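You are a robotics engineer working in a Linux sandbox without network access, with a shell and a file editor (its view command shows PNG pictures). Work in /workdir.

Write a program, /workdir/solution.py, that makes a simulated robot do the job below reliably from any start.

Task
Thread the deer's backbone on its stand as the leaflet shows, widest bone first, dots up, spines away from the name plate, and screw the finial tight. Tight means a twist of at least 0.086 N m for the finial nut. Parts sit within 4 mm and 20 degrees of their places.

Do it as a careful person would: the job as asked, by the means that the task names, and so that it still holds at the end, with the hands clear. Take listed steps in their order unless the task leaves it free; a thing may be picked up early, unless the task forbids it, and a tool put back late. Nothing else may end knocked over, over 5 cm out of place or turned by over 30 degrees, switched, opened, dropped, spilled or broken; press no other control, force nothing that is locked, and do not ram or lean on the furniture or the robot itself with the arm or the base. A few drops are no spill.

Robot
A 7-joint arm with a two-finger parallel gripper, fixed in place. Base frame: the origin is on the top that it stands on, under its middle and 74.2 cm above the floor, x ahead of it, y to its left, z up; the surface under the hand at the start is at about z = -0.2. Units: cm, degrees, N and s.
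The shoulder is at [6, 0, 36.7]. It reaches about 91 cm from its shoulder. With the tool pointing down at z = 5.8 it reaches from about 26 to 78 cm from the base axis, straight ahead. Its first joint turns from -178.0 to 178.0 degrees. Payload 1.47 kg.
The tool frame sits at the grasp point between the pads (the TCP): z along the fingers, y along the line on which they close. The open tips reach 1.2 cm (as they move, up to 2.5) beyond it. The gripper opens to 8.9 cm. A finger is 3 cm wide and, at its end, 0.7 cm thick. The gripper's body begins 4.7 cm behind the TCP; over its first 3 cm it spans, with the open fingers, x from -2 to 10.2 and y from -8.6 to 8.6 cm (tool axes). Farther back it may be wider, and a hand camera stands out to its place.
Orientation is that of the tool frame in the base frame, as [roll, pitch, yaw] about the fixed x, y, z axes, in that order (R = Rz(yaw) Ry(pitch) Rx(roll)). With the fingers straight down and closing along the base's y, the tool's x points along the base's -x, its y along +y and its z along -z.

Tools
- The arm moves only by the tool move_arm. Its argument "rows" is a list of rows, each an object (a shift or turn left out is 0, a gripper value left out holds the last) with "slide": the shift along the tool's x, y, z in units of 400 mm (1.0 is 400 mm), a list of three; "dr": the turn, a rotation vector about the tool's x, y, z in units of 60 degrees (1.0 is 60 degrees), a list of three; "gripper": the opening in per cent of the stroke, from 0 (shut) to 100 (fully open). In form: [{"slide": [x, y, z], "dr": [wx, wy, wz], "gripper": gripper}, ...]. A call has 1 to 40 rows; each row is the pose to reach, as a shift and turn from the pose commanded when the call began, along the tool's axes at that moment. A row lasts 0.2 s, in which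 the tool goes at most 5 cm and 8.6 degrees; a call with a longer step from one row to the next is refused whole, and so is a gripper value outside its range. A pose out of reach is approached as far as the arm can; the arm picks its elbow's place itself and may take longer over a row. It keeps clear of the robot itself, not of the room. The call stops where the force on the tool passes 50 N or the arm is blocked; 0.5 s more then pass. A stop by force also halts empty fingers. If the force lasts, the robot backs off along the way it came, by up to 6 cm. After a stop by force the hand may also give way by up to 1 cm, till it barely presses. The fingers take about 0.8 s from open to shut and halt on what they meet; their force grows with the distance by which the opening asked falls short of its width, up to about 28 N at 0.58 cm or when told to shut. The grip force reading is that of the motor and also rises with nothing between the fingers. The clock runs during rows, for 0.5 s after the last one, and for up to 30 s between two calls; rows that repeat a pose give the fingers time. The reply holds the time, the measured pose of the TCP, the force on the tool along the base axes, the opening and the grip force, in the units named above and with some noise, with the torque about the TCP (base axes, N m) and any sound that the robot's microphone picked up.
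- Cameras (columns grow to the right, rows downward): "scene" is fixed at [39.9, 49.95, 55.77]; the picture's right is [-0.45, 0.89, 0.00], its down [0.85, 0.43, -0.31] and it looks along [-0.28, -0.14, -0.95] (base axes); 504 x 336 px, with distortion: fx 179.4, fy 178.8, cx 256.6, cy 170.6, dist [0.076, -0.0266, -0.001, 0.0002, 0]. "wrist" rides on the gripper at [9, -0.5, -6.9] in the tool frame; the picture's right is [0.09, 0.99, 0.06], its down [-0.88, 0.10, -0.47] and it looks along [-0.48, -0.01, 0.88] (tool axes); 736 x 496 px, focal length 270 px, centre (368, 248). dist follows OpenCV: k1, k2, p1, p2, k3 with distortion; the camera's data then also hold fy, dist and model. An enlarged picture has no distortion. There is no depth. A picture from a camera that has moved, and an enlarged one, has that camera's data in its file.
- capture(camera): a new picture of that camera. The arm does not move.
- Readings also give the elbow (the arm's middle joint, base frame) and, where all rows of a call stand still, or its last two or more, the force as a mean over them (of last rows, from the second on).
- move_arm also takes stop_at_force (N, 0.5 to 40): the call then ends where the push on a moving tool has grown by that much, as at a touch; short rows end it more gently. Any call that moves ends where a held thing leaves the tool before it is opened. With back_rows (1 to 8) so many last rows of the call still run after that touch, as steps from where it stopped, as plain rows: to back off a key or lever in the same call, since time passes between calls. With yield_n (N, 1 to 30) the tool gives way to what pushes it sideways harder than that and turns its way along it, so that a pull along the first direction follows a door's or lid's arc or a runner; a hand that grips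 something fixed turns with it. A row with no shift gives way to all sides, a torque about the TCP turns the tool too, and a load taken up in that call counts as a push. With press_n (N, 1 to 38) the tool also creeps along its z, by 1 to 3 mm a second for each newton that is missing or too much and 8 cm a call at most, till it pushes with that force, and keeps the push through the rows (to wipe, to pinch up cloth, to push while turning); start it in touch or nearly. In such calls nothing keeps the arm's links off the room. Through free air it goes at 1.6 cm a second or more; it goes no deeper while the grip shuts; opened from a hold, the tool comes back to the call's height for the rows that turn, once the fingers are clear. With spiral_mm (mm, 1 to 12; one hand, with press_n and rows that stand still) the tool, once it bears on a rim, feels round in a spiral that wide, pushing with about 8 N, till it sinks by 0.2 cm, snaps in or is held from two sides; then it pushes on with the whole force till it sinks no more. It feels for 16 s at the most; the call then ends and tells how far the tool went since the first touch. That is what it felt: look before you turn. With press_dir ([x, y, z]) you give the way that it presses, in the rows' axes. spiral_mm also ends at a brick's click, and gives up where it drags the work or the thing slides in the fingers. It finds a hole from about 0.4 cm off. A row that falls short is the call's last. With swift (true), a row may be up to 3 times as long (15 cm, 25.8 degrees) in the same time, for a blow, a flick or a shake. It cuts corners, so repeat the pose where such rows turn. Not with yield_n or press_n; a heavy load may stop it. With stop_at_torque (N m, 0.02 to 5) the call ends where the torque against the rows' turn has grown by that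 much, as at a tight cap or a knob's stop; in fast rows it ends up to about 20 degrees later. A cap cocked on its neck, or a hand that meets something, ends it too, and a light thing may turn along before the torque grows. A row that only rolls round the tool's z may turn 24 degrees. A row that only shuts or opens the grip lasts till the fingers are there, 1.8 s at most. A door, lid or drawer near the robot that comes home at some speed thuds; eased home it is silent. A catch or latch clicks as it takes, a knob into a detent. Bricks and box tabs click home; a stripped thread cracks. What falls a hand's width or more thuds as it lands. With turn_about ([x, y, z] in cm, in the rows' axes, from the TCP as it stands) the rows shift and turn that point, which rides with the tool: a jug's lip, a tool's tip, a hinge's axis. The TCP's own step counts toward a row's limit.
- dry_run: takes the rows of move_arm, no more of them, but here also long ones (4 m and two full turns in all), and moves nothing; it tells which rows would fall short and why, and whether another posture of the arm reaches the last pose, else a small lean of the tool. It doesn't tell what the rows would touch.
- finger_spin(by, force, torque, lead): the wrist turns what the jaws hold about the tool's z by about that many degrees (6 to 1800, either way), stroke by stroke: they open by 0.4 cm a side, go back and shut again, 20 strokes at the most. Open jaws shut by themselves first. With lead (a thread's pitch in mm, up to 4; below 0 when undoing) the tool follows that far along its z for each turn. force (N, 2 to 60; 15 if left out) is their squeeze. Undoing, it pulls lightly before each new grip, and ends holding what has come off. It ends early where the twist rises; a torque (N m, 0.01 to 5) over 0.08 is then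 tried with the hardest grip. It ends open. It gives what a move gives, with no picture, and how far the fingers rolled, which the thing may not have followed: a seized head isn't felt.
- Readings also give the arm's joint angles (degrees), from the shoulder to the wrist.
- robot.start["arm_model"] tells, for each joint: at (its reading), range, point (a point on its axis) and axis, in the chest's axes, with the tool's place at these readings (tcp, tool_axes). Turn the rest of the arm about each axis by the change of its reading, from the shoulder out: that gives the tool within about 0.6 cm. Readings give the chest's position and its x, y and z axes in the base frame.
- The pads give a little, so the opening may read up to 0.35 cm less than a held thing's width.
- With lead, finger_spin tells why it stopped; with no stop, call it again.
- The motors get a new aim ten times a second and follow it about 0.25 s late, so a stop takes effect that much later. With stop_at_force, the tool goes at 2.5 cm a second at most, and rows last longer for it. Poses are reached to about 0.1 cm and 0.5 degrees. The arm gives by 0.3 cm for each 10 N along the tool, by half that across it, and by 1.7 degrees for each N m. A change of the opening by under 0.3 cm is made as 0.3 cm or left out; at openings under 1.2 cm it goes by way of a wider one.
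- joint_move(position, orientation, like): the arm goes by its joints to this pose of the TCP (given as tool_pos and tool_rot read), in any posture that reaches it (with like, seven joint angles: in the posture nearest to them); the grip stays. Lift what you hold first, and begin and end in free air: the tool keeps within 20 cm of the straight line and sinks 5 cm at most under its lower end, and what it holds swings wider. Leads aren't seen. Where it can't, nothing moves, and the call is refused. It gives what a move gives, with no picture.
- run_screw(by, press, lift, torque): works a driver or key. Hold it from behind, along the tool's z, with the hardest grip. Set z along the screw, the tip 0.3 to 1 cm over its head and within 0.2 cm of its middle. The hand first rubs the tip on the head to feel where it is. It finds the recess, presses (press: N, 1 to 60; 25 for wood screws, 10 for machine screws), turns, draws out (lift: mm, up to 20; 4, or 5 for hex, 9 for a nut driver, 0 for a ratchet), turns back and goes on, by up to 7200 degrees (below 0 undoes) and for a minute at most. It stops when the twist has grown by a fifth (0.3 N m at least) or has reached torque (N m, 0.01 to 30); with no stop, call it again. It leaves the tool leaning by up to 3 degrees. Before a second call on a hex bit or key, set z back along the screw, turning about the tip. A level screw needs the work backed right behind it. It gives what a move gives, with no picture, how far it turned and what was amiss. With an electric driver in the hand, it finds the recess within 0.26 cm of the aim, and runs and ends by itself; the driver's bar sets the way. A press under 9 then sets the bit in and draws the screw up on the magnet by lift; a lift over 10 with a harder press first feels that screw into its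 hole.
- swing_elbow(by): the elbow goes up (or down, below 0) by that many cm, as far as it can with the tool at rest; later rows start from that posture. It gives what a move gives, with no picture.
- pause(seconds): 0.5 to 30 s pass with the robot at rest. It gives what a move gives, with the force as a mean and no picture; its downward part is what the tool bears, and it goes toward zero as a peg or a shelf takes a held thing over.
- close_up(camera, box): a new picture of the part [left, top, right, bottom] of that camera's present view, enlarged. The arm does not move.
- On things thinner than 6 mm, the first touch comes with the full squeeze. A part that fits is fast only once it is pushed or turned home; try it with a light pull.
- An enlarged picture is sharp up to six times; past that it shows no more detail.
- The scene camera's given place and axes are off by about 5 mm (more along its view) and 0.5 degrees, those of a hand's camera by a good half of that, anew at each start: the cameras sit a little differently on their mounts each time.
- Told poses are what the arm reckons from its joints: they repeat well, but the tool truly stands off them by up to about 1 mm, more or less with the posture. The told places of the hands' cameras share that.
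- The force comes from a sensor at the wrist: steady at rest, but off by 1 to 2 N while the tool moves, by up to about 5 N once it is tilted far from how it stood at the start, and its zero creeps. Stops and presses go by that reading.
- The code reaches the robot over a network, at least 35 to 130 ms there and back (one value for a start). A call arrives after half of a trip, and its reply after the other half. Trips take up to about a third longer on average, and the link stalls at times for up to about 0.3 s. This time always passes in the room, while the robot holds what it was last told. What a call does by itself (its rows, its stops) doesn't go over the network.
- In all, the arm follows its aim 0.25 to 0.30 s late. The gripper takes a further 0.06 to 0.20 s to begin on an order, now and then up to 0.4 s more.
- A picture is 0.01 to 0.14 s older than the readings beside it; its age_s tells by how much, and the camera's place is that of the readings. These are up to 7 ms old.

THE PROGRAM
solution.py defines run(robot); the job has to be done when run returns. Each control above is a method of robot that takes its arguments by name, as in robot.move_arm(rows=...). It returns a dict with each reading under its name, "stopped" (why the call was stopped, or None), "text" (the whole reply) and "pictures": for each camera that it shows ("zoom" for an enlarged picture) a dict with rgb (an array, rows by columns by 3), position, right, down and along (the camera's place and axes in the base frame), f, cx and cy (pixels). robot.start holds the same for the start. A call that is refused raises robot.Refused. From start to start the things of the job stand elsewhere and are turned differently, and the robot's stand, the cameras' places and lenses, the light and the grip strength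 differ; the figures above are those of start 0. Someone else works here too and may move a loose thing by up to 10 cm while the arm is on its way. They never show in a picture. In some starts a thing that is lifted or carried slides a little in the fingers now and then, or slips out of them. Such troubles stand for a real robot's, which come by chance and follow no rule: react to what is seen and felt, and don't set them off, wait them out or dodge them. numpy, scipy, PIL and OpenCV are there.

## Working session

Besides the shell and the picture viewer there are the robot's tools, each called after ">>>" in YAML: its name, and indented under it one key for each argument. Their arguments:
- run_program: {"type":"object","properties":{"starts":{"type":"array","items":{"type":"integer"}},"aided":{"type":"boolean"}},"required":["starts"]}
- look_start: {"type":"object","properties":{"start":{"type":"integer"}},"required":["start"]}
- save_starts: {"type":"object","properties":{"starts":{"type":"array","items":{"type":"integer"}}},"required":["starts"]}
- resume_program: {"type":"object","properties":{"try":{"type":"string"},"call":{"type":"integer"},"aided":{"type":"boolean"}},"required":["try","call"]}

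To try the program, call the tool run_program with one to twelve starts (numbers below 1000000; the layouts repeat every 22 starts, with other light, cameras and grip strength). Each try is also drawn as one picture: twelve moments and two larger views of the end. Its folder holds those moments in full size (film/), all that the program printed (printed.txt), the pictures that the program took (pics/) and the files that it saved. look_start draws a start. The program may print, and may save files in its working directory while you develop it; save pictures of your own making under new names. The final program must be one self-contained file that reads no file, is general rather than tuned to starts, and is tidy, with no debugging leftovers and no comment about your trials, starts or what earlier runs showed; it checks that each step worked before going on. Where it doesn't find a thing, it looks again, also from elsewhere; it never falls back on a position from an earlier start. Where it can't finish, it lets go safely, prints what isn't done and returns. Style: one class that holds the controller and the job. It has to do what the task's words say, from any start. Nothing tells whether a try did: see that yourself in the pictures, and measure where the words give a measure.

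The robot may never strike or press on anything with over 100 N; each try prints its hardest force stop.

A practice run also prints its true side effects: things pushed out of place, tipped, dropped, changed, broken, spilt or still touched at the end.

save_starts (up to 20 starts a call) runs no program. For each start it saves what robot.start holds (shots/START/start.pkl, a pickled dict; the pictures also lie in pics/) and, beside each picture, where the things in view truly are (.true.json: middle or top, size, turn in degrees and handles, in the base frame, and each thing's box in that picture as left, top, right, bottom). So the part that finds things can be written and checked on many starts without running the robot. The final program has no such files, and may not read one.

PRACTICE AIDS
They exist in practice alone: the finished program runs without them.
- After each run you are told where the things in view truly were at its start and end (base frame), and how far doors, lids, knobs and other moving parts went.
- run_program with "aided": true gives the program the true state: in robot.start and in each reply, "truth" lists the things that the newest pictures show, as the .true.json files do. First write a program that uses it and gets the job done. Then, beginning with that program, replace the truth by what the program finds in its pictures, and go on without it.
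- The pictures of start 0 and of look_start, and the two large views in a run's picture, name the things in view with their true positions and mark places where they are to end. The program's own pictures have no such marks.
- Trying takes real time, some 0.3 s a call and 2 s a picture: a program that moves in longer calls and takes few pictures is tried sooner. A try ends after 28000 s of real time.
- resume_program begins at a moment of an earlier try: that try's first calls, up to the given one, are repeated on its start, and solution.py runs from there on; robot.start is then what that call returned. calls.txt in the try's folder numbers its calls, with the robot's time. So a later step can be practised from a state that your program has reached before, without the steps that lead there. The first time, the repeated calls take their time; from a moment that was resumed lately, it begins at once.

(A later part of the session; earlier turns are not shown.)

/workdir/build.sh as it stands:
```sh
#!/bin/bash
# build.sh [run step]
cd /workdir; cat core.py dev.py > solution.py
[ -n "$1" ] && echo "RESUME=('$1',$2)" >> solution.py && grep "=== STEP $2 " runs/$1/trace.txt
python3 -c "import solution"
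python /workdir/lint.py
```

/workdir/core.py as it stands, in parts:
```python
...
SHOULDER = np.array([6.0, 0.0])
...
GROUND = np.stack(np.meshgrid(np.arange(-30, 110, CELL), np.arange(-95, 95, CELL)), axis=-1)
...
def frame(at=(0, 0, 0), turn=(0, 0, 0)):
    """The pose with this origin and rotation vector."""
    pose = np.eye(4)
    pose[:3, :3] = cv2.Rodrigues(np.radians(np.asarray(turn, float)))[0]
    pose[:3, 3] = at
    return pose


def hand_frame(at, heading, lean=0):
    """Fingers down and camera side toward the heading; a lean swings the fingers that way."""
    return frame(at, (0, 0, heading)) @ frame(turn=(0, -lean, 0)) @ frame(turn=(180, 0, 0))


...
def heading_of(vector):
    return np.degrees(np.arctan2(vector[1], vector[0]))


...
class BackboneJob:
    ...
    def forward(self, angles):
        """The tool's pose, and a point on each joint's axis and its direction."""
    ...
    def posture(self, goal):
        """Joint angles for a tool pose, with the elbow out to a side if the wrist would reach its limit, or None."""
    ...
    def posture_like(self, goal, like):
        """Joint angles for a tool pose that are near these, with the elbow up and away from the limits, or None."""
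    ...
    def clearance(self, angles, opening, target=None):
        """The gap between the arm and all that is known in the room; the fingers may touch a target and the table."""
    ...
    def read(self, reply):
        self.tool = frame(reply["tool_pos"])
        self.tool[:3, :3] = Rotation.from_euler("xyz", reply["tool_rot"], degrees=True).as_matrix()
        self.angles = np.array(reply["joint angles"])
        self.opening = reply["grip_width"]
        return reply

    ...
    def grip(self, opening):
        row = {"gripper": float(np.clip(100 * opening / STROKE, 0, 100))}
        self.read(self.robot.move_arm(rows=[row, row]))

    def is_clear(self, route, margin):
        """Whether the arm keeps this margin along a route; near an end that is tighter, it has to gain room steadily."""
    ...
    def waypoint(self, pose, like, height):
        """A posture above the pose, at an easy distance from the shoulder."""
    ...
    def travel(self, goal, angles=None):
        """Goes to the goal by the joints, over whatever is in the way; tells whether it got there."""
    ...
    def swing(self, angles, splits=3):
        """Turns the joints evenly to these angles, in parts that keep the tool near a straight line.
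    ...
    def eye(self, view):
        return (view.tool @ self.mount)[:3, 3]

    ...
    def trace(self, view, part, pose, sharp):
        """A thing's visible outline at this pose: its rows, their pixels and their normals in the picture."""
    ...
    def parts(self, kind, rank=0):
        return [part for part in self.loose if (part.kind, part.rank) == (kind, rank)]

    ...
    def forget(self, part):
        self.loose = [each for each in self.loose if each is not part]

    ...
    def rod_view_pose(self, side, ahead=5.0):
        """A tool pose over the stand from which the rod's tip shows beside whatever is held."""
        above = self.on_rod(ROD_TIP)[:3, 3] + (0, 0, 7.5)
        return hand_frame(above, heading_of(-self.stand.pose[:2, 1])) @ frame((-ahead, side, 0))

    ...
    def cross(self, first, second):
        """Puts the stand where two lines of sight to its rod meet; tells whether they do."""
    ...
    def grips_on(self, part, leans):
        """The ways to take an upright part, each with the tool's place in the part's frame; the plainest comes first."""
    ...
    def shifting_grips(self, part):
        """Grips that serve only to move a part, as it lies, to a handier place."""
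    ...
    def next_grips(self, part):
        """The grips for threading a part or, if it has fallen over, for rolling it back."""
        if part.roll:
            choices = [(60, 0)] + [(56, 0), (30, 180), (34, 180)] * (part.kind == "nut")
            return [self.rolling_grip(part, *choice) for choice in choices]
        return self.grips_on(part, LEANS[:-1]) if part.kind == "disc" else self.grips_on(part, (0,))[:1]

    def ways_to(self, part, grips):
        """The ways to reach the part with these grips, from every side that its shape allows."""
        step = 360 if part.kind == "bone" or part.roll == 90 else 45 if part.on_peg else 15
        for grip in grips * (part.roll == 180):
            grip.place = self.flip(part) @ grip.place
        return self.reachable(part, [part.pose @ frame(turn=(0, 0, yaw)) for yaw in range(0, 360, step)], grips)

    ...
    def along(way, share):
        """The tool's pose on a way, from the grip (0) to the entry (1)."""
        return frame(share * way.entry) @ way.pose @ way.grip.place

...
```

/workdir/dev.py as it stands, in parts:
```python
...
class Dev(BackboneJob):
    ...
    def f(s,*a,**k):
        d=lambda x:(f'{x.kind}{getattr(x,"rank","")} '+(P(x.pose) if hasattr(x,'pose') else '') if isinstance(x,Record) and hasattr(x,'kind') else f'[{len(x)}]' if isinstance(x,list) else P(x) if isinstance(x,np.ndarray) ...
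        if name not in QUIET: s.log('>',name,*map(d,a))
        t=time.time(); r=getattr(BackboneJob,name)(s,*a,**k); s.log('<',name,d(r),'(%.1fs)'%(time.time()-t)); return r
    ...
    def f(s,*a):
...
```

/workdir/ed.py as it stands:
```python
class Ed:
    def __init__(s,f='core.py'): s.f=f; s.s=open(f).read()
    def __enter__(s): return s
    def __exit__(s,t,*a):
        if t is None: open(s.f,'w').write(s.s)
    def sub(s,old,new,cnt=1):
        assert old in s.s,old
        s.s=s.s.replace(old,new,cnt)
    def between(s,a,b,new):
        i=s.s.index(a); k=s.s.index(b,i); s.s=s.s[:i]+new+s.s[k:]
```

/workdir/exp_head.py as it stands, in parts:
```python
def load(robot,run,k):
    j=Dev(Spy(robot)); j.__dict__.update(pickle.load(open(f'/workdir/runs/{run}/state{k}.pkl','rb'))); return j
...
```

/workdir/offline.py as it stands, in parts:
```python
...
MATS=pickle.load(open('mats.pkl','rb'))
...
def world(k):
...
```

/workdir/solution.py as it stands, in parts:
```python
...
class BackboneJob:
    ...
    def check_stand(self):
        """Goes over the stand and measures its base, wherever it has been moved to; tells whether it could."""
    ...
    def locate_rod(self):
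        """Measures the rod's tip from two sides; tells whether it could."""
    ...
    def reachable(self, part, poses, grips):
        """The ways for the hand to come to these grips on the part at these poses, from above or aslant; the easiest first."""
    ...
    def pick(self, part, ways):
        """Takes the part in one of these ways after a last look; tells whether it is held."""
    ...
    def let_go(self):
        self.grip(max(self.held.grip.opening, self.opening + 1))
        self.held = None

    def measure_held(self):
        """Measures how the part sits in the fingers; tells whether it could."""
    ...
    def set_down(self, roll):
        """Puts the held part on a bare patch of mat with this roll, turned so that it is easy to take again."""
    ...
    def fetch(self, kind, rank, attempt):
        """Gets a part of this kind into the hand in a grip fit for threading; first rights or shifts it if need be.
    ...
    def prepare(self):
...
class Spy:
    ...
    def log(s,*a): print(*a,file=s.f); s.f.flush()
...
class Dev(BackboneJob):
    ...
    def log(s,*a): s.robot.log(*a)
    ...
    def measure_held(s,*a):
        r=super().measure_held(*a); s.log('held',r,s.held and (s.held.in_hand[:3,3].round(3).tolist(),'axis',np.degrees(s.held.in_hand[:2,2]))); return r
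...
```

View /workdir/v/a.png

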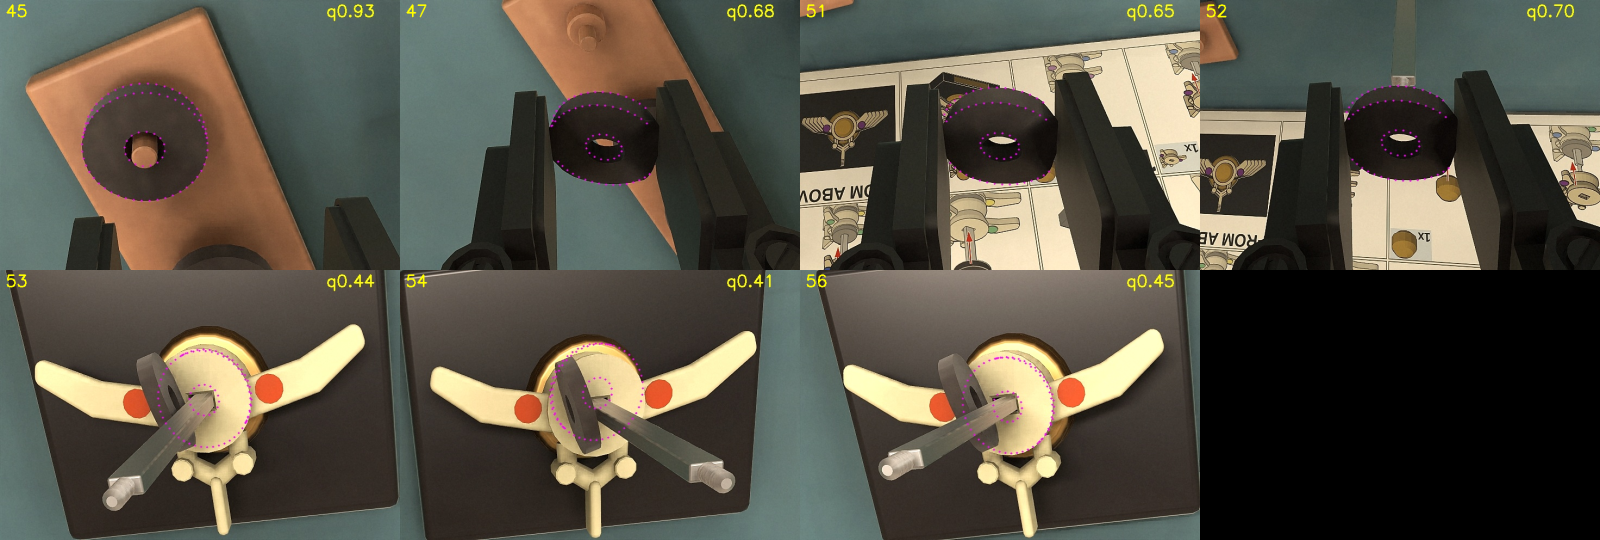

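```bash
cd /workdir && cat dq.py; cat > dq2.py <<'E'
import re,glob,sys,numpy as np
rows=[]
for d in sorted(glob.glob('runs/0[23]*/trace.txt')):
    no=int(d[5:8])
    if no<26: continue
    t=open(d).read()
    sc=re.findall(r'scale ([\d.]+) table',t)
    if not sc: continue
    for m in re.finditer(r'> lift disc0 \[\s*(\S+)\s+(\S+)\s+(\S+?)\s*\].*?\n(.*?)< lift (\w+)',t,re.S):
        body=m.group(4); rest=t[m.end():]; rest=rest[:re.search(r'> lift|=== STEP|$',rest).start()]
        w=re.findall(r' w ([\d.]+) ([\d.]+)',body); q=re.findall(r'refine disc pic\[(\d+)\] q([\d.]+)',body)
        h=re.findall(r"held (\w+) \(\[(.*?)\], 'axis', array\(\[(.*?)\]",body+rest)
        q2=re.findall(r'refine disc pic\[(\d+)\] q([\d.]+)',rest.split('< line_up')[0])
        seated=re.findall(r'< is_seated (\w+)',rest)
        if len(w)<5 or not h: print('??',d,m.group(5)); continue
        rows.append((d[5:-10],float(sc[-1]),float(m.group(3)),float(w[4][0]),float(w[4][1]),q[0][0] if q else '',[float(x[1]) for x in q],[float(x[1]) for x in q2],h[0],h[-1],m.group(5),seated))
print(len(rows))
F=np.array([r[4] for r in rows]); print('force pct',np.percentile(F,[10,25,50,75,90,97,100]))
Q=np.array([max(r[6][:2]) if r[6] else 0 for r in rows]); print('q pct',np.percentile(Q,[0,3,10,25,50,75]))
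for r in rows:
    x=[float(a) for a in r[8][1].split(',')]
    if (max(r[6][:2]) if r[6] else 0)<.76 or r[11]!=['True'] or len(r[6])>2: print(r[0],'s%.3f z%.1f w%.2f(%.2f) F%.1f pic%s'%(r[1],r[2],r[3],r[3]-3*r[1]*.924,r[4],r[5]),r[6],r[7][:4],r[8][1],'|',re.sub(' +','',r[8][2]),'|',re.sub(' +','',r[9][2]),r[10][0],''.join(s[0] for s in r[11]))
E
python dq2.py
```

```text
import re,glob,sys
for d in sorted(sum((glob.glob(f'runs/{r}_*') for r in sys.argv[1:]),[])):
    t=open(d+'/trace.txt').read().split('=== STEP ')[1:]
    out=[]
    for s in t:
        k=int(s.split()[0])
        if k%2==0 or k==13: continue
        qs=[];row=[]
        for l in s.split('\n'):
            m=re.match(r'  refine disc pic\S+ q(\S+)',l)
            if m: qs.append(float(m[1]))
            elif l.startswith('held'):
                z=re.search(r'\(\[(\S+), (\S+), (\S+)\]',l)
                row.append(f"{int(100*max(qs or [0]))}"); zz=float(z[3]); qs=[]
            elif not l.startswith('  match'): qs=[]
        out.append(' '.join(row)+f' z{zz:.1f}'+' SHAKE'*('shake' in s))
    print(d[5:],' | '.join(out))
247
force pct [0.5 1.2 1.9 2.5 2.9 3.2 3.8]
q pct [0.4   0.729 0.89  0.92  0.95  0.97 ]
026_start120 s0.978 z1.6 w2.63(-0.08) F1.0 pic113 [0.46, 0.59, 0.48, 0.44] [0.88] -0.089, -0.03, 2.355 | 9.95,-0.1 | 10.05,-0.1 F 
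026_start120 s0.978 z-0.1 w2.80(0.09) F0.0 pic141 [0.29, 0.4, 0.9] [0.94] -1.557, -0.013, 2.468 | 45.15,0.06 | 46.11,-1.82 T 
026_start120 s0.978 z-0.1 w2.91(0.20) F3.8 pic144 [0.96] [0.15, 0.41] -0.011, 0.002, 2.521 | -0.66,-0.64 | -0.66,-0.64 T 
026_start120 s0.978 z-0.1 w2.91(0.20) F3.0 pic151 [0.97] [0.49, 0.43] -0.005, -0.004, 2.532 | -0.1,0.11 | -0.1,0.11 T 
026_start120 s0.978 z-0.1 w2.91(0.20) F3.0 pic158 [0.96] [0.24, 0.33] -0.013, -0.005, 2.528 | -0.07,0.04 | -0.07,0.04 T 
032_start122 s0.924 z1.2 w2.56(-0.00) F1.4 pic61 [0.97] [0.92, 0.97] 0.062, 0.02, 2.171 | 0.05,0.03 | -0.16,-0.24 T FT
034_start129 s0.943 z0.8 w2.60(-0.01) F2.9 pic112 [0.92] [0.45, 0.72, 0.71, 0.71] -0.054, 0.008, 2.356 | 10.56,-0.93 | 18.75,-17.87 T FT
035_start123 s0.940 z0.8 w2.58(-0.03) F2.4 pic75 [0.95] [0.95, 0.97] 0.057, 0.044, 2.158 | -0.46,-0.28 | -0.43,-0.15 T 
035_start123 s0.940 z0.8 w2.58(-0.03) F2.2 pic102 [0.92] [0.87, 0.9] -0.03, 0.042, 2.371 | 10.3,0.06 | 9.6,1.03 T 
035_start123 s0.940 z0.8 w2.58(-0.03) F2.0 pic128 [0.89] [0.66, 0.65, 0.77, 0.65] -0.37, 0.036, 2.372 | 17.35,0.72 | 32.71,0.76 T 
035_start123 s0.940 z0.8 w2.58(-0.03) F2.4 pic155 [0.77] [0.66, 0.69, 0.74, 0.74] -0.639, 0.044, 2.265 | 25.3,-0.87 | 34.74,-2.68 T 
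035_start123 s0.940 z-0.8 w2.77(0.16) F0.1 pic163 [0.5, 0.42, 0.44, 0.48, 0.98] [0.89, 0.93] 0.01, 0.015, 2.521 | -0.2,0.1 | -1.59,-2.57 T T
035_start129 s0.943 z0.8 w2.60(-0.01) F3.1 pic76 [0.94] [0.87, 0.89] 0.068, -0.015, 2.168 | -0.3,-0.04 | -0.12,-0.13 T 
035_start129 s0.943 z-0.8 w2.79(0.18) F2.7 pic84 [0.9] [0.45, 0.38] -0.015, -0.006, 2.517 | 0.07,-0.39 | 0.07,-0.39 T 
035_start129 s0.943 z-0.8 w2.79(0.18) F2.5 pic91 [0.91] [0.59, 0.64] -0.036, -0.008, 2.526 | 0.07,-0.13 | 0.07,-0.13 T 
035_start129 s0.943 z-0.8 w2.73(0.12) F0.0 pic97 [0.52, 0.51, 0.46, 0.56, 0.9] [0.79, 0.89] 0.054, 0.013, 2.562 | -0.1,-0. | 1.52,-3.76 T T
035_start129 s0.943 z0.8 w2.60(-0.01) F3.2 pic117 [0.97] [0.92, 0.81] -0.023, -0.02, 2.166 | 0.04,0.55 | -0.05,0.59 T 
035_start129 s0.943 z-0.8 w2.73(0.12) F0.4 pic125 [0.61, 0.71] [0.66, 0.67, 0.49, 0.58] 0.093, -0.087, 2.283 | -3.39,6.06 | -2.13,1.58 T FT
035_start129 s0.943 z0.8 w2.60(-0.01) F3.3 pic155 [0.94] [0.81, 0.87] -0.138, -0.013, 2.332 | 10.29,-0.77 | 10.19,-1.21 T 
035_start129 s0.943 z0.8 w2.51(-0.10) F1.0 pic182 [0.69, 0.67] [0.56, 0.68, 0.6, 0.89] -0.905, 0.027, 2.659 | 37.04,-5.21 | 23.05,-16.64 T 
035_start13 s0.939 z0.8 w2.60(-0.00) F3.0 pic57 [0.94] [0.9, 0.94] 0.018, 0.003, 2.131 | -0.57,-0.32 | 0.02,0.26 T FT
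035_start13 s0.939 z0.8 w2.60(-0.00) F2.8 pic79 [0.92] [0.94, 0.9] -0.026, 0.001, 2.165 | 0.05,0.24 | 0.34,0.38 T 
035_start13 s0.939 z0.8 w2.60(-0.00) F2.5 pic108 [0.55, 0.9] [0.95, 0.97] -0.102, -0.0, 2.193 | 9.89,0.31 | 9.61,0.8 T 
035_start13 s0.939 z0.8 w2.60(-0.00) F3.2 pic134 [0.92] [0.61, 0.61, 0.58, 0.67] -0.438, -0.003, 2.283 | 17.23,0.82 | 21.53,13.17 T 
035_start13 s0.939 z0.8 w2.60(-0.00) F2.9 pic160 [0.51, 0.79] [0.55, 0.76, 0.76] -0.949, -0.002, 2.407 | 38.07,0.13 | 35.15,-14.11 T 
035_start19 s0.945 z0.8 w2.60(-0.02) F0.1 pic77 [1.0] [0.97, 0.97] 0.006, -0.006, 2.174 | -0.04,0.55 | 0.37,1.21 T 
035_start19 s0.945 z0.8 w2.60(-0.02) F0.2 pic103 [0.97] [0.97, 0.95] -0.001, -0.007, 2.172 | 0.29,0.72 | 1.15,2.48 T 
035_start19 s0.945 z0.8 w2.60(-0.02) F0.9 pic129 [0.94] [0.9, 0.85] 0.016, -0.005, 2.335 | 9.68,0.17 | 9.3,0.71 T 
035_start19 s0.945 z0.8 w2.64(0.02) F2.1 pic156 [0.94] [0.92, 0.89] -0.423, -0.004, 2.336 | 17.85,-0.26 | 17.74,0.1 T 
038_start154 s0.963 z1.6 w2.64(-0.03) F1.3 pic47 [0.58, 0.68] [0.65, 0.65, 0.7, 0.7] -0.55, 0.164, 2.937 | -3.95,-11.61 | -5.65,-8.06 T FF
038_start154 s0.963 z1.6 w2.67(0.00) F2.2 pic63 [0.94] [0.86, 0.94] 0.019, 0.064, 2.217 | -0.2,-0.35 | -0.35,-0.27 T FF
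038_start154 s0.963 z1.6 w2.67(0.00) F1.2 pic79 [0.87] [0.49, 0.6, 0.44, 0.48] -0.02, 0.109, 2.578 | 4.91,-7.46 | 9.83,-6.41 T 
038_start154 s0.963 z1.6 w2.67(0.00) F1.9 pic89 [0.98] [0.94, 0.94] -0.033, 0.059, 2.221 | 0.16,-0.06 | 0.25,-0.02 T FF
038_start154 s0.963 z1.6 w2.67(0.00) F2.8 pic105 [0.97] [0.89, 0.95] -0.076, 0.057, 2.28 | -0.21,0.41 | -0.14,0.26 T FF
038_start154 s0.963 z-0.1 w2.76(0.09) F0.0 pic125 [0.86] [0.97, 0.33, 0.47, 0.41] -1.72, 0.066, 2.642 | 43.54,2.85 | 43.54,2.85 T 
038_start154 s0.963 z-0.1 w2.76(0.09) F0.0 pic137 [0.46, 0.49, 0.48, 0.47, 0.92] [0.84, 0.97] -1.21, 0.009, 2.655 | 17.71,-0.29 | 16.28,0.11 T FF
038_start155 s0.960 z0.8 w2.67(0.01) F1.7 pic137 [0.94] [0.94, 0.92] 0.007, 0.067, 2.354 | 9.65,-0.49 | 8.5,-2.05 T FT
```

```bash
cd /workdir && cat > t144.py <<'E'
from offline import *
j=world(144%22); j.__dict__.update(pickle.load(open('runs/038_start144/state6.pkl','rb')))
p=j.parts('bone',2)[0]; j.forget(p); j.held=p; p.in_hand=inv(j.grips_on(p,(0,))[0].place); j.opening=.35
j.tool=frame((43.36,27.72,21.92))@frame(turn=(0,0,-160.5))@frame(); g=frame((41.91,31.81,19.09),(0,0,-160.7))@inv(p.in_hand); j.tool=j.aim=g; j.angles=j.posture(g)
print('leaflet',j.leaflet[:3,3],heading_of(j.leaflet[:2,0])); print(j.walls)
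for side in(4.5,-4.5):
    goal=j.rod_view_pose(side); a=j.posture(goal); print(j.angles,a,j.clearance(a,.35))
    for h in(14,26,37):
        l,r=j.waypoint(j.tool,j.angles,h),j.waypoint(goal,a,h); print(h,l,r)
        if l is not None and r is not None: print([ (j.forward(q)[0][:3,3].round().tolist(),round(j.clearance(q,.35),1)) for q in np.linspace(l,r,9)],[round(j.clearance(q,.35),1) for q in np.linspace(r,a,5)])
E
python t144.py | cut -c1-420; grep -n joint_move runs/038_start144/trace.txt | sed -n 14,40p | sed 's/F \[.*q/q/' | cut -c1-120
```

```text
leaflet [ 40.  -19.   -0.3] -81.00000000000001
[[  -0.3    0.9  -41.3]
 [   0.     1.   -48.5]
 [   1.     0.1  -61. ]
 [   1.    -0.1  -74.2]
 [   0.4   -0.9 -107.7]
 [  -0.1    1.   -43.3]
 [   1.    -0.   -69. ]
 [   1.     0.1  -60.7]
 [   1.     0.1  -60.2]
 [   1.     0.1  -60.6]
 [  -0.    -1.   -94.5]
 [   0.1   -1.   -95.4]
 [   0.1   -1.   -94.3]
 [  -0.1    1.   -43.1]
 [  -0.2    1.   -40. ]
 [  -0.2    1.   -39.9]
 [  -0.2    1.   -40.1]
 [   0.1   -1.   -94.1]
 [   0.1   -1.   -94. ]
 [  -0.1    1.   -42.2]
 [  -0.1    1.   -42.9]
 [  -0.2    1.   -39.9]
 [  -0.2    1.   -39.9]]
[ 36.6   7.5   0.  127.    0.   45.5 -72.7] [-47.7 -34.7  -0.  163.1   0.   51.6 135.3] 1.208815620923449
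14 [ 36.6   7.5   0.  127.    0.   45.5 -72.7] [-47.7 -20.   -0.  152.5   0.   47.5 135.3]
[([43.0, 28.0, 22.0], np.float64(8.2)), ([46.0, 20.0, 23.0], np.float64(5.6)), ([48.0, 12.0, 23.0], np.float64(-0.1)), ([47.0, 4.0, 23.0], np.float64(-5.5)), ([46.0, -4.0, 24.0], np.float64(-4.8)), ([43.0, -11.0, 24.0], np.float64(1.0)), ([39.0, -16.0, 24.0], np.float64(7.8)), ([34.0, -21.0, 24.0], np.float64(9.3)), ([28.0, -24.0, 24.0], np.float64(5.2))] [np.float64(5.2), np.float64(4.9), np.float64(4.8), np.float64
26 [ 36.6   3.7   0.  124.2   0.   52.1 -72.7] [-47.7 -22.4  -0.  150.6   0.   51.8 135.3]
[([43.0, 28.0, 26.0], np.float64(8.2)), ([46.0, 20.0, 26.0], np.float64(5.6)), ([48.0, 12.0, 27.0], np.float64(0.8)), ([47.0, 4.0, 27.0], np.float64(-4.3)), ([46.0, -4.0, 27.0], np.float64(-3.5)), ([43.0, -11.0, 27.0], np.float64(2.1)), ([38.0, -16.0, 27.0], np.float64(8.9)), ([34.0, -21.0, 26.0], np.float64(8.9)), ([28.0, -24.0, 26.0], np.float64(7.0))] [np.float64(7.0), np.float64(5.7), np.float64(4.2), np.float64(
37 [ 36.6  -2.3   0.  112.4   0.   69.9 -72.7] [-47.7 -28.9  -0.  136.9   0.   72.  135.3]
[([43.0, 28.0, 37.0], np.float64(8.2)), ([46.0, 20.0, 37.0], np.float64(5.6)), ([48.0, 12.0, 38.0], np.float64(1.0)), ([47.0, 4.0, 38.0], np.float64(1.3)), ([45.0, -4.0, 38.0], np.float64(6.0)), ([42.0, -11.0, 38.0], np.float64(6.7)), ([38.0, -16.0, 38.0], np.float64(7.7)), ([34.0, -21.0, 37.0], np.float64(5.7)), ([28.0, -24.0, 37.0], np.float64(4.0))] [np.float64(4.0), np.float64(3.3), np.float64(2.6), np.float64(1.
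[ 36.6   7.5   0.  127.    0.   45.5 -72.7] [-58.6 -18.2  -0.  151.    0.   47.2 124.4] 4.932876025314859
14 [ 36.6   7.5   0.  127.    0.   45.5 -72.7] [-58.6 -18.2  -0.  151.    0.   47.2 124.4]
[([43.0, 28.0, 22.0], np.float64(8.2)), ([47.0, 19.0, 22.0], np.float64(5.1)), ([48.0, 10.0, 23.0], np.float64(-2.1)), ([48.0, 1.0, 23.0], np.float64(-5.5)), ([45.0, -8.0, 24.0], np.float64(-4.2)), ([42.0, -15.0, 24.0], np.float64(2.5)), ([36.0, -21.0, 24.0], np.float64(10.4)), ([30.0, -26.0, 24.0], np.float64(6.7)), ([24.0, -29.0, 24.0], np.float64(4.9))] [np.float64(4.9), np.float64(4.9), np.float64(4.9), np.float6
26 [ 36.6   3.7   0.  124.2   0.   52.1 -72.7] [-58.6 -20.6  -0.  149.1   0.   51.4 124.4]
[([43.0, 28.0, 26.0], np.float64(8.2)), ([47.0, 19.0, 26.0], np.float64(5.1)), ([48.0, 10.0, 26.0], np.float64(0.1)), ([48.0, 1.0, 27.0], np.float64(-4.8)), ([45.0, -8.0, 27.0], np.float64(-2.9)), ([42.0, -15.0, 27.0], np.float64(3.6)), ([36.0, -21.0, 26.0], np.float64(11.3)), ([30.0, -26.0, 26.0], np.float64(8.6)), ([24.0, -29.0, 26.0], np.float64(6.9))] [np.float64(6.9), np.float64(6.4), np.float64(5.9), np.float64
37 [ 36.6  -2.3   0.  112.4   0.   69.9 -72.7] [-58.6 -27.2  -0.  135.6   0.   71.6 124.4]
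[([43.0, 28.0, 37.0], np.float64(8.2)), ([47.0, 19.0, 37.0], np.float64(5.2)), ([48.0, 10.0, 38.0], np.float64(0.6)), ([48.0, 1.0, 38.0], np.float64(1.2)), ([45.0, -8.0, 38.0], np.float64(5.9)), ([41.0, -15.0, 38.0], np.float64(8.2)), ([36.0, -21.0, 38.0], np.float64(8.1)), ([30.0, -26.0, 37.0], np.float64(6.4)), ([24.0, -29.0, 37.0], np.float64(5.2))] [np.float64(5.2), np.float64(6.3), np.float64(7.3), np.float64(8.
240:   #88 t83.8 joint_move   [-0.79, -37.96, 7.36] q [-92  18  -7 146   8  16 167]  
253:   #93 t90.8 joint_move   [6.08, -33.06, 35.02] q [-76 -32  -1 144 -22  66  92]  
309:   #105 t101.1 joint_move   [-1.98, -43.4, 7.5] q [-95  24  -5 134   6  22 169]  
329:   #113 t111.9 joint_move   [-1.91, -43.23, 14.01] q [-80  14 -20 135   9  32 166]  
330:   #114 t113.8 joint_move   [24.2, -19.88, 23.81] q [-48 -34   1 163   1  51 135]  
359:   #129 t137.8 joint_move   [24.09, -19.9, 23.95] q [-47 -35   0 163   0  52 135]  
362:   #131 t139.8 joint_move   [23.65, -28.9, 23.94] q [-58 -18   0 151   0  47 124]  
373:   #134 t143.3 joint_move   [33.97, -39.5, 8.39] q [-56  28   2 125  -2  27  67]  
396:   #144 t155.6 joint_move   [24.13, -19.86, 23.87] q [-48 -35   1 163   1  52 135]  
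424:   #159 t172.8 joint_move   [24.14, -19.91, 23.97] q [-50 -35   2 163   1  52 134]  
427:   #161 t174.8 joint_move   [23.61, -28.9, 23.88] q [-58 -18   0 151   0  47 125]  
438:   #164 t182.7 joint_move   [17.3, -44.99, 7.49] q [ -78   27    2  129   -1   24 -159]  
458:   #172 t199.7 joint_move   [24.18, -19.9, 23.98] q [-48 -35   1 163   1  52 135]  
487:   #187 t222.7 joint_move   [24.13, -19.87, 23.85] q [-48 -34   0 163   0  52 135]  
490:   #189 t224.8 joint_move   [23.66, -28.85, 23.91] q [-58 -18  -1 151   0  47 124]  
501:   #192 t228.9 joint_move   [34.57, -34.77, 8.42] q [-52  24   1 133  -2  23 116]  
524:   #202 t240.7 joint_move   [24.02, -19.89, 23.9] q [-48 -35   0 163   0  52 135]  
552:   #217 t258.7 joint_move   [24.1, -19.9, 23.91] q [-49 -35   1 163   1  52 135]  
555:   #219 t260.7 joint_move   [23.68, -28.81, 23.91] q [-58 -18   0 151   0  47 124]  
567:   #222 t270.3 joint_move   [34.55, 16.57, 37.03] q [  11   -7   14  116    7   96 -169]  
568:   #223 t272.2 joint_move   [22.05, 9.33, 7.82] q [ -11    7   35  163    2   37 -170]  
588:   #231 t283.8 joint_move   [43.74, 27.15, 7.88] q [  29   28    0  128   55   32 -130]  
596:   #236 t294.4 joint_move   [43.45, 27.68, 7.43] q [ 35  27   1 129  -1  24 -72]  
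633:   #247 t312.3 joint_move   [44.34, 26.76, 7.56] q [ 33  27   2 128  -1  24 -74]  
641:   #252 t322.5 joint_move   [44.23, 26.69, 7.47] q [ 32  27   2 129  -2  24 -73]  
678:   #263 t339.8 joint_move   [45.49, 27.45, 7.46] q [ 33  29   2 125  -2  26 -94]  
686:   #268 t349.2 joint_move   [45.57, 27.41, 7.46] q [ 32  29   2 125  -3  26 -94]  
```

```bash
cd /workdir && cat > mc4.py <<'E'
from offline import *
import sys,time
rng=np.random.default_rng(2); N=int(sys.argv[1]); tot=bad=0; T=0; legs=[]
for k in range(22):
    j=world(k)
    if k not in MATS: continue
    allp=list(j.loose); bones=[q for q in allp if q.kind=='bone']; out=[]
    if not bones: continue
    places=GROUND[j.mat]; places=places[(norm(places-SHOULDER,axis=1)<80)&(norm(places-j.stand.pose[:2,3],axis=1)<65)]
    for _ in range(N):
        p=Record(**bones[rng.integers(len(bones))].__dict__); j.loose=[q for q in allp if q.kind!='bone' or q.rank>p.rank]; j.stand.load=2.4*p.rank; j.held=None
        for _ in range(20):
            p.pose=frame((*places[rng.integers(len(places))],j.table),(0,0,rng.uniform(0,360)))
            w=j.ways_to(p,j.next_grips(p)) or j.ways_to(p,j.shifting_grips(p))
            if w: break
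        else: continue
        w=w[0]; home=j.posture(j.rod_view_pose(-4.5))
        if home is None: home=j.posture(j.rod_view_pose(4.5))
        for back in (0,1):
            j.held=p if back else None; p.in_hand=inv(w.grip.place); j.opening=w.grip.width if back else w.grip.opening
            j.angles=w.angles if back else home; j.tool=j.aim=j.forward(j.angles)[0]
            n=[]; j.swing=lambda a:n.append(a) or True
            t=time.time(); ok=j.travel(j.rod_view_pose(4.5)) if back else j.travel(j.along(w,1),w.angles); T=max(T,time.time()-t); tot+=1; legs.append(len(n))
            if not ok: bad+=1; out.append(f"{'<>'[back]}{p.pose[0,3]:.0f},{p.pose[1,3]:.0f} c{j.clearance(w.angles,j.opening):.1f}")
    if out: print(k,' | '.join(out))
print(bad,tot,'T %.1f'%T,np.bincount(legs))
E
time timeout 570 python mc4.py 20
```

```text
0 >12,18 c-0.4
1 >41,-17 c0.8
3 <19,8 c2.9 | >19,8 c1.5 | <20,16 c2.1 | >20,16 c2.1
5 <50,41 c1.0 | >50,41 c1.4 | <40,57 c1.9 | >40,57 c0.0
6 <70,5 c1.4 | >70,5 c-0.9 | <63,8 c0.8 | >63,8 c1.2 | <13,-16 c2.4 | >13,-16 c2.7 | >22,-13 c2.7
7 <28,36 c1.4 | >28,36 c1.4 | <14,4 c1.1 | >14,4 c-0.9
8 <19,-8 c3.0
10 <51,46 c2.8 | >51,46 c2.2 | <39,50 c1.0 | <46,46 c1.4 | >46,46 c1.4
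11 >40,-22 c0.7
13 <10,26 c1.2 | <26,38 c5.3
14 >5,-29 c3.2
15 <59,21 c0.8 | >59,21 c1.1 | <38,46 c3.1
17 >30,22 c-0.5
18 <46,47 c0.7
19 <14,48 c2.1 | >44,3 c0.2
38 880 T 0.7 [ 38 464 351  27]
real	2m57.020s
user	2m53.887s
sys	0m0.133s
```

```bash
cd /workdir && python - <<'E'
from ed import Ed
with Ed() as e:
    e.sub("from itertools import islice, product\n","from heapq import heappop, heappush\nfrom itertools import islice, product\n")
    e.between("    def is_clear(self, route, margin):","    def swing(self, angles, splits=3):",'''    def is_clear(self, start, end, margin, ends):
        """Whether the arm keeps this margin between two postures; near a tighter end of the route, it has to gain room steadily."""
        count = 3 + int(max(abs(end - start)[:4].max() / 2, abs(end - start).max() / 8))
        for angles in np.linspace(end, start, count)[:-1]:
            tool = self.forward(angles)[0]
            needed = min(margin, *(gap - 0.5 + norm((tool - pose)[:3, 3]) / 5 for pose, gap in ends))
            if self.clearance(angles, self.opening) < needed:
                return False
        return True

    def waypoints(self, like):
        """Postures with the hand above this one's, and drawn to an easy distance from the shoulder."""
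        pose, found = self.forward(like)[0], []
        out = pose[:2, 3] - SHOULDER
        for height, *reach in WAYPOINTS:
            above = pose.copy()
            above[:3, 3] = *(SHOULDER + out / norm(out) * np.clip(norm(out), *reach)), max(height, pose[2, 3])
            upright = hand_frame(above[:3, 3], heading_of(np.cross((0, 0, 1), pose[:3, 1])))
            postures = (self.posture_like(each, like) for each in (above, upright))
            found += islice((each for each in postures if each is not None), 1)
        return found

    def route_to(self, angles):
        """The postures on the shortest clear way to these angles, or none."""
        nodes = np.array([self.angles, *self.waypoints(self.angles), *self.waypoints(angles), angles])
        lengths = norm(nodes[:, None] - nodes, axis=2) + 30 * (1 - np.eye(len(nodes)))
        ends = [(self.forward(end)[0], self.clearance(end, self.opening)) for end in (self.angles, angles)]
        for margin in (3, 1.5, 0.7):
            queue, left = [(0, [0])], set(range(len(nodes)))
            while queue:
                route = heappop(queue)[1]
                if route[-1] in left and (len(route) == 1 or self.is_clear(*nodes[route[-2:]], margin, ends)):
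                    if route[-1] == len(nodes) - 1:
                        return list(nodes[route[1:]])
                    left.remove(route[-1])
                    for node in left:
                        heappush(queue, (lengths[route + [node], route[1:] + [node, -1]].sum(), route + [node]))
        return []

    def travel(self, goal, angles=None):
        """Goes to the goal by the joints, over whatever is in the way; tells whether it got there."""
        angles = self.posture(goal) if angles is None else angles
        route = angles is not None and self.clearance(angles, self.opening) > -0.5 and self.route_to(angles)
        return bool(route) and all(self.swing(each) for each in route)

''')
    e.sub("ROD_VIEWS =","WAYPOINTS = (14, 33, 62), (26, 33, 62), (37, 33, 62), (18, 0, 99), (37, 0, 99), (20, 35, 35), (42, 35, 35)\nROD_VIEWS =")
E
grep -n "def swing" core.py; time timeout 570 python mc4.py 20
```

```text
480:    def swing(self, angles, splits=3):
0 >12,18 c-0.4
3 <19,8 c2.9 | >19,8 c1.5
7 >14,4 c-0.9
19 >44,3 c0.2
5 880 T 1.0 [  5 460 401  12   2]
real	3m1.453s
user	2m58.153s
sys	0m0.194s
```

```bash
cd /workdir && ./build.sh && cat > exp_disc.py <<'E'

def drill(s,rng):
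    global FELT_PINCH
    s.prepare(); s.k+=1
    trials=[(v,c) for c in (-0.07,0.0) for v in (22.5,15,7,0)]+[(22.5,-0.14),(15,-0.14),(0,-0.14),(22.5,0.05)]
    rng.shuffle(trials); part=None
    for v,c in trials:
        s.log(f'=== STEP {s.k} after call {s.robot.n}'); s.k+=1
        if part is None:
            FELT_PINCH=0.924; s.loose=[p for p in s.loose if p.kind!='disc' or p.on_peg]
            if not s.parts('disc'): break
            s.fetch('disc',0,1); s.set_down(0); part=s.loose[-1]; off=0
        FELT_PINCH=0.924+(c-0.105)/(3*s.scale)
        ways=s.reachable(part,[part.pose@frame(turn=(0,0,v-off+45*k)) for k in range(8)],s.next_grips(part)[:1]); off=v
        n=s.robot.n; ok=s.pick(part,ways)
        if not ok: print(s.k-1,v,c,'no pick'); part=None; continue
        def st(): return np.r_[s.held.in_hand[:3,3],np.degrees(s.held.in_hand[:2,2])].round(2).tolist()
        a=st(); n=s.robot.n-n; w=s.opening
        s.check_stand(); s.locate_rod(); ok=s.measure_held()
        print(s.k-1,'off flats',v,'c',c,'calls',n,'w%.2f'%(w-.924*3*s.scale),a,ok,st())
        if ok: s.set_down(0); part=s.loose[-1]
        else: s.let_go(); part=None
DRILL=1
E
cat exp_disc.py >> solution.py
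```

```text
(no output)
```

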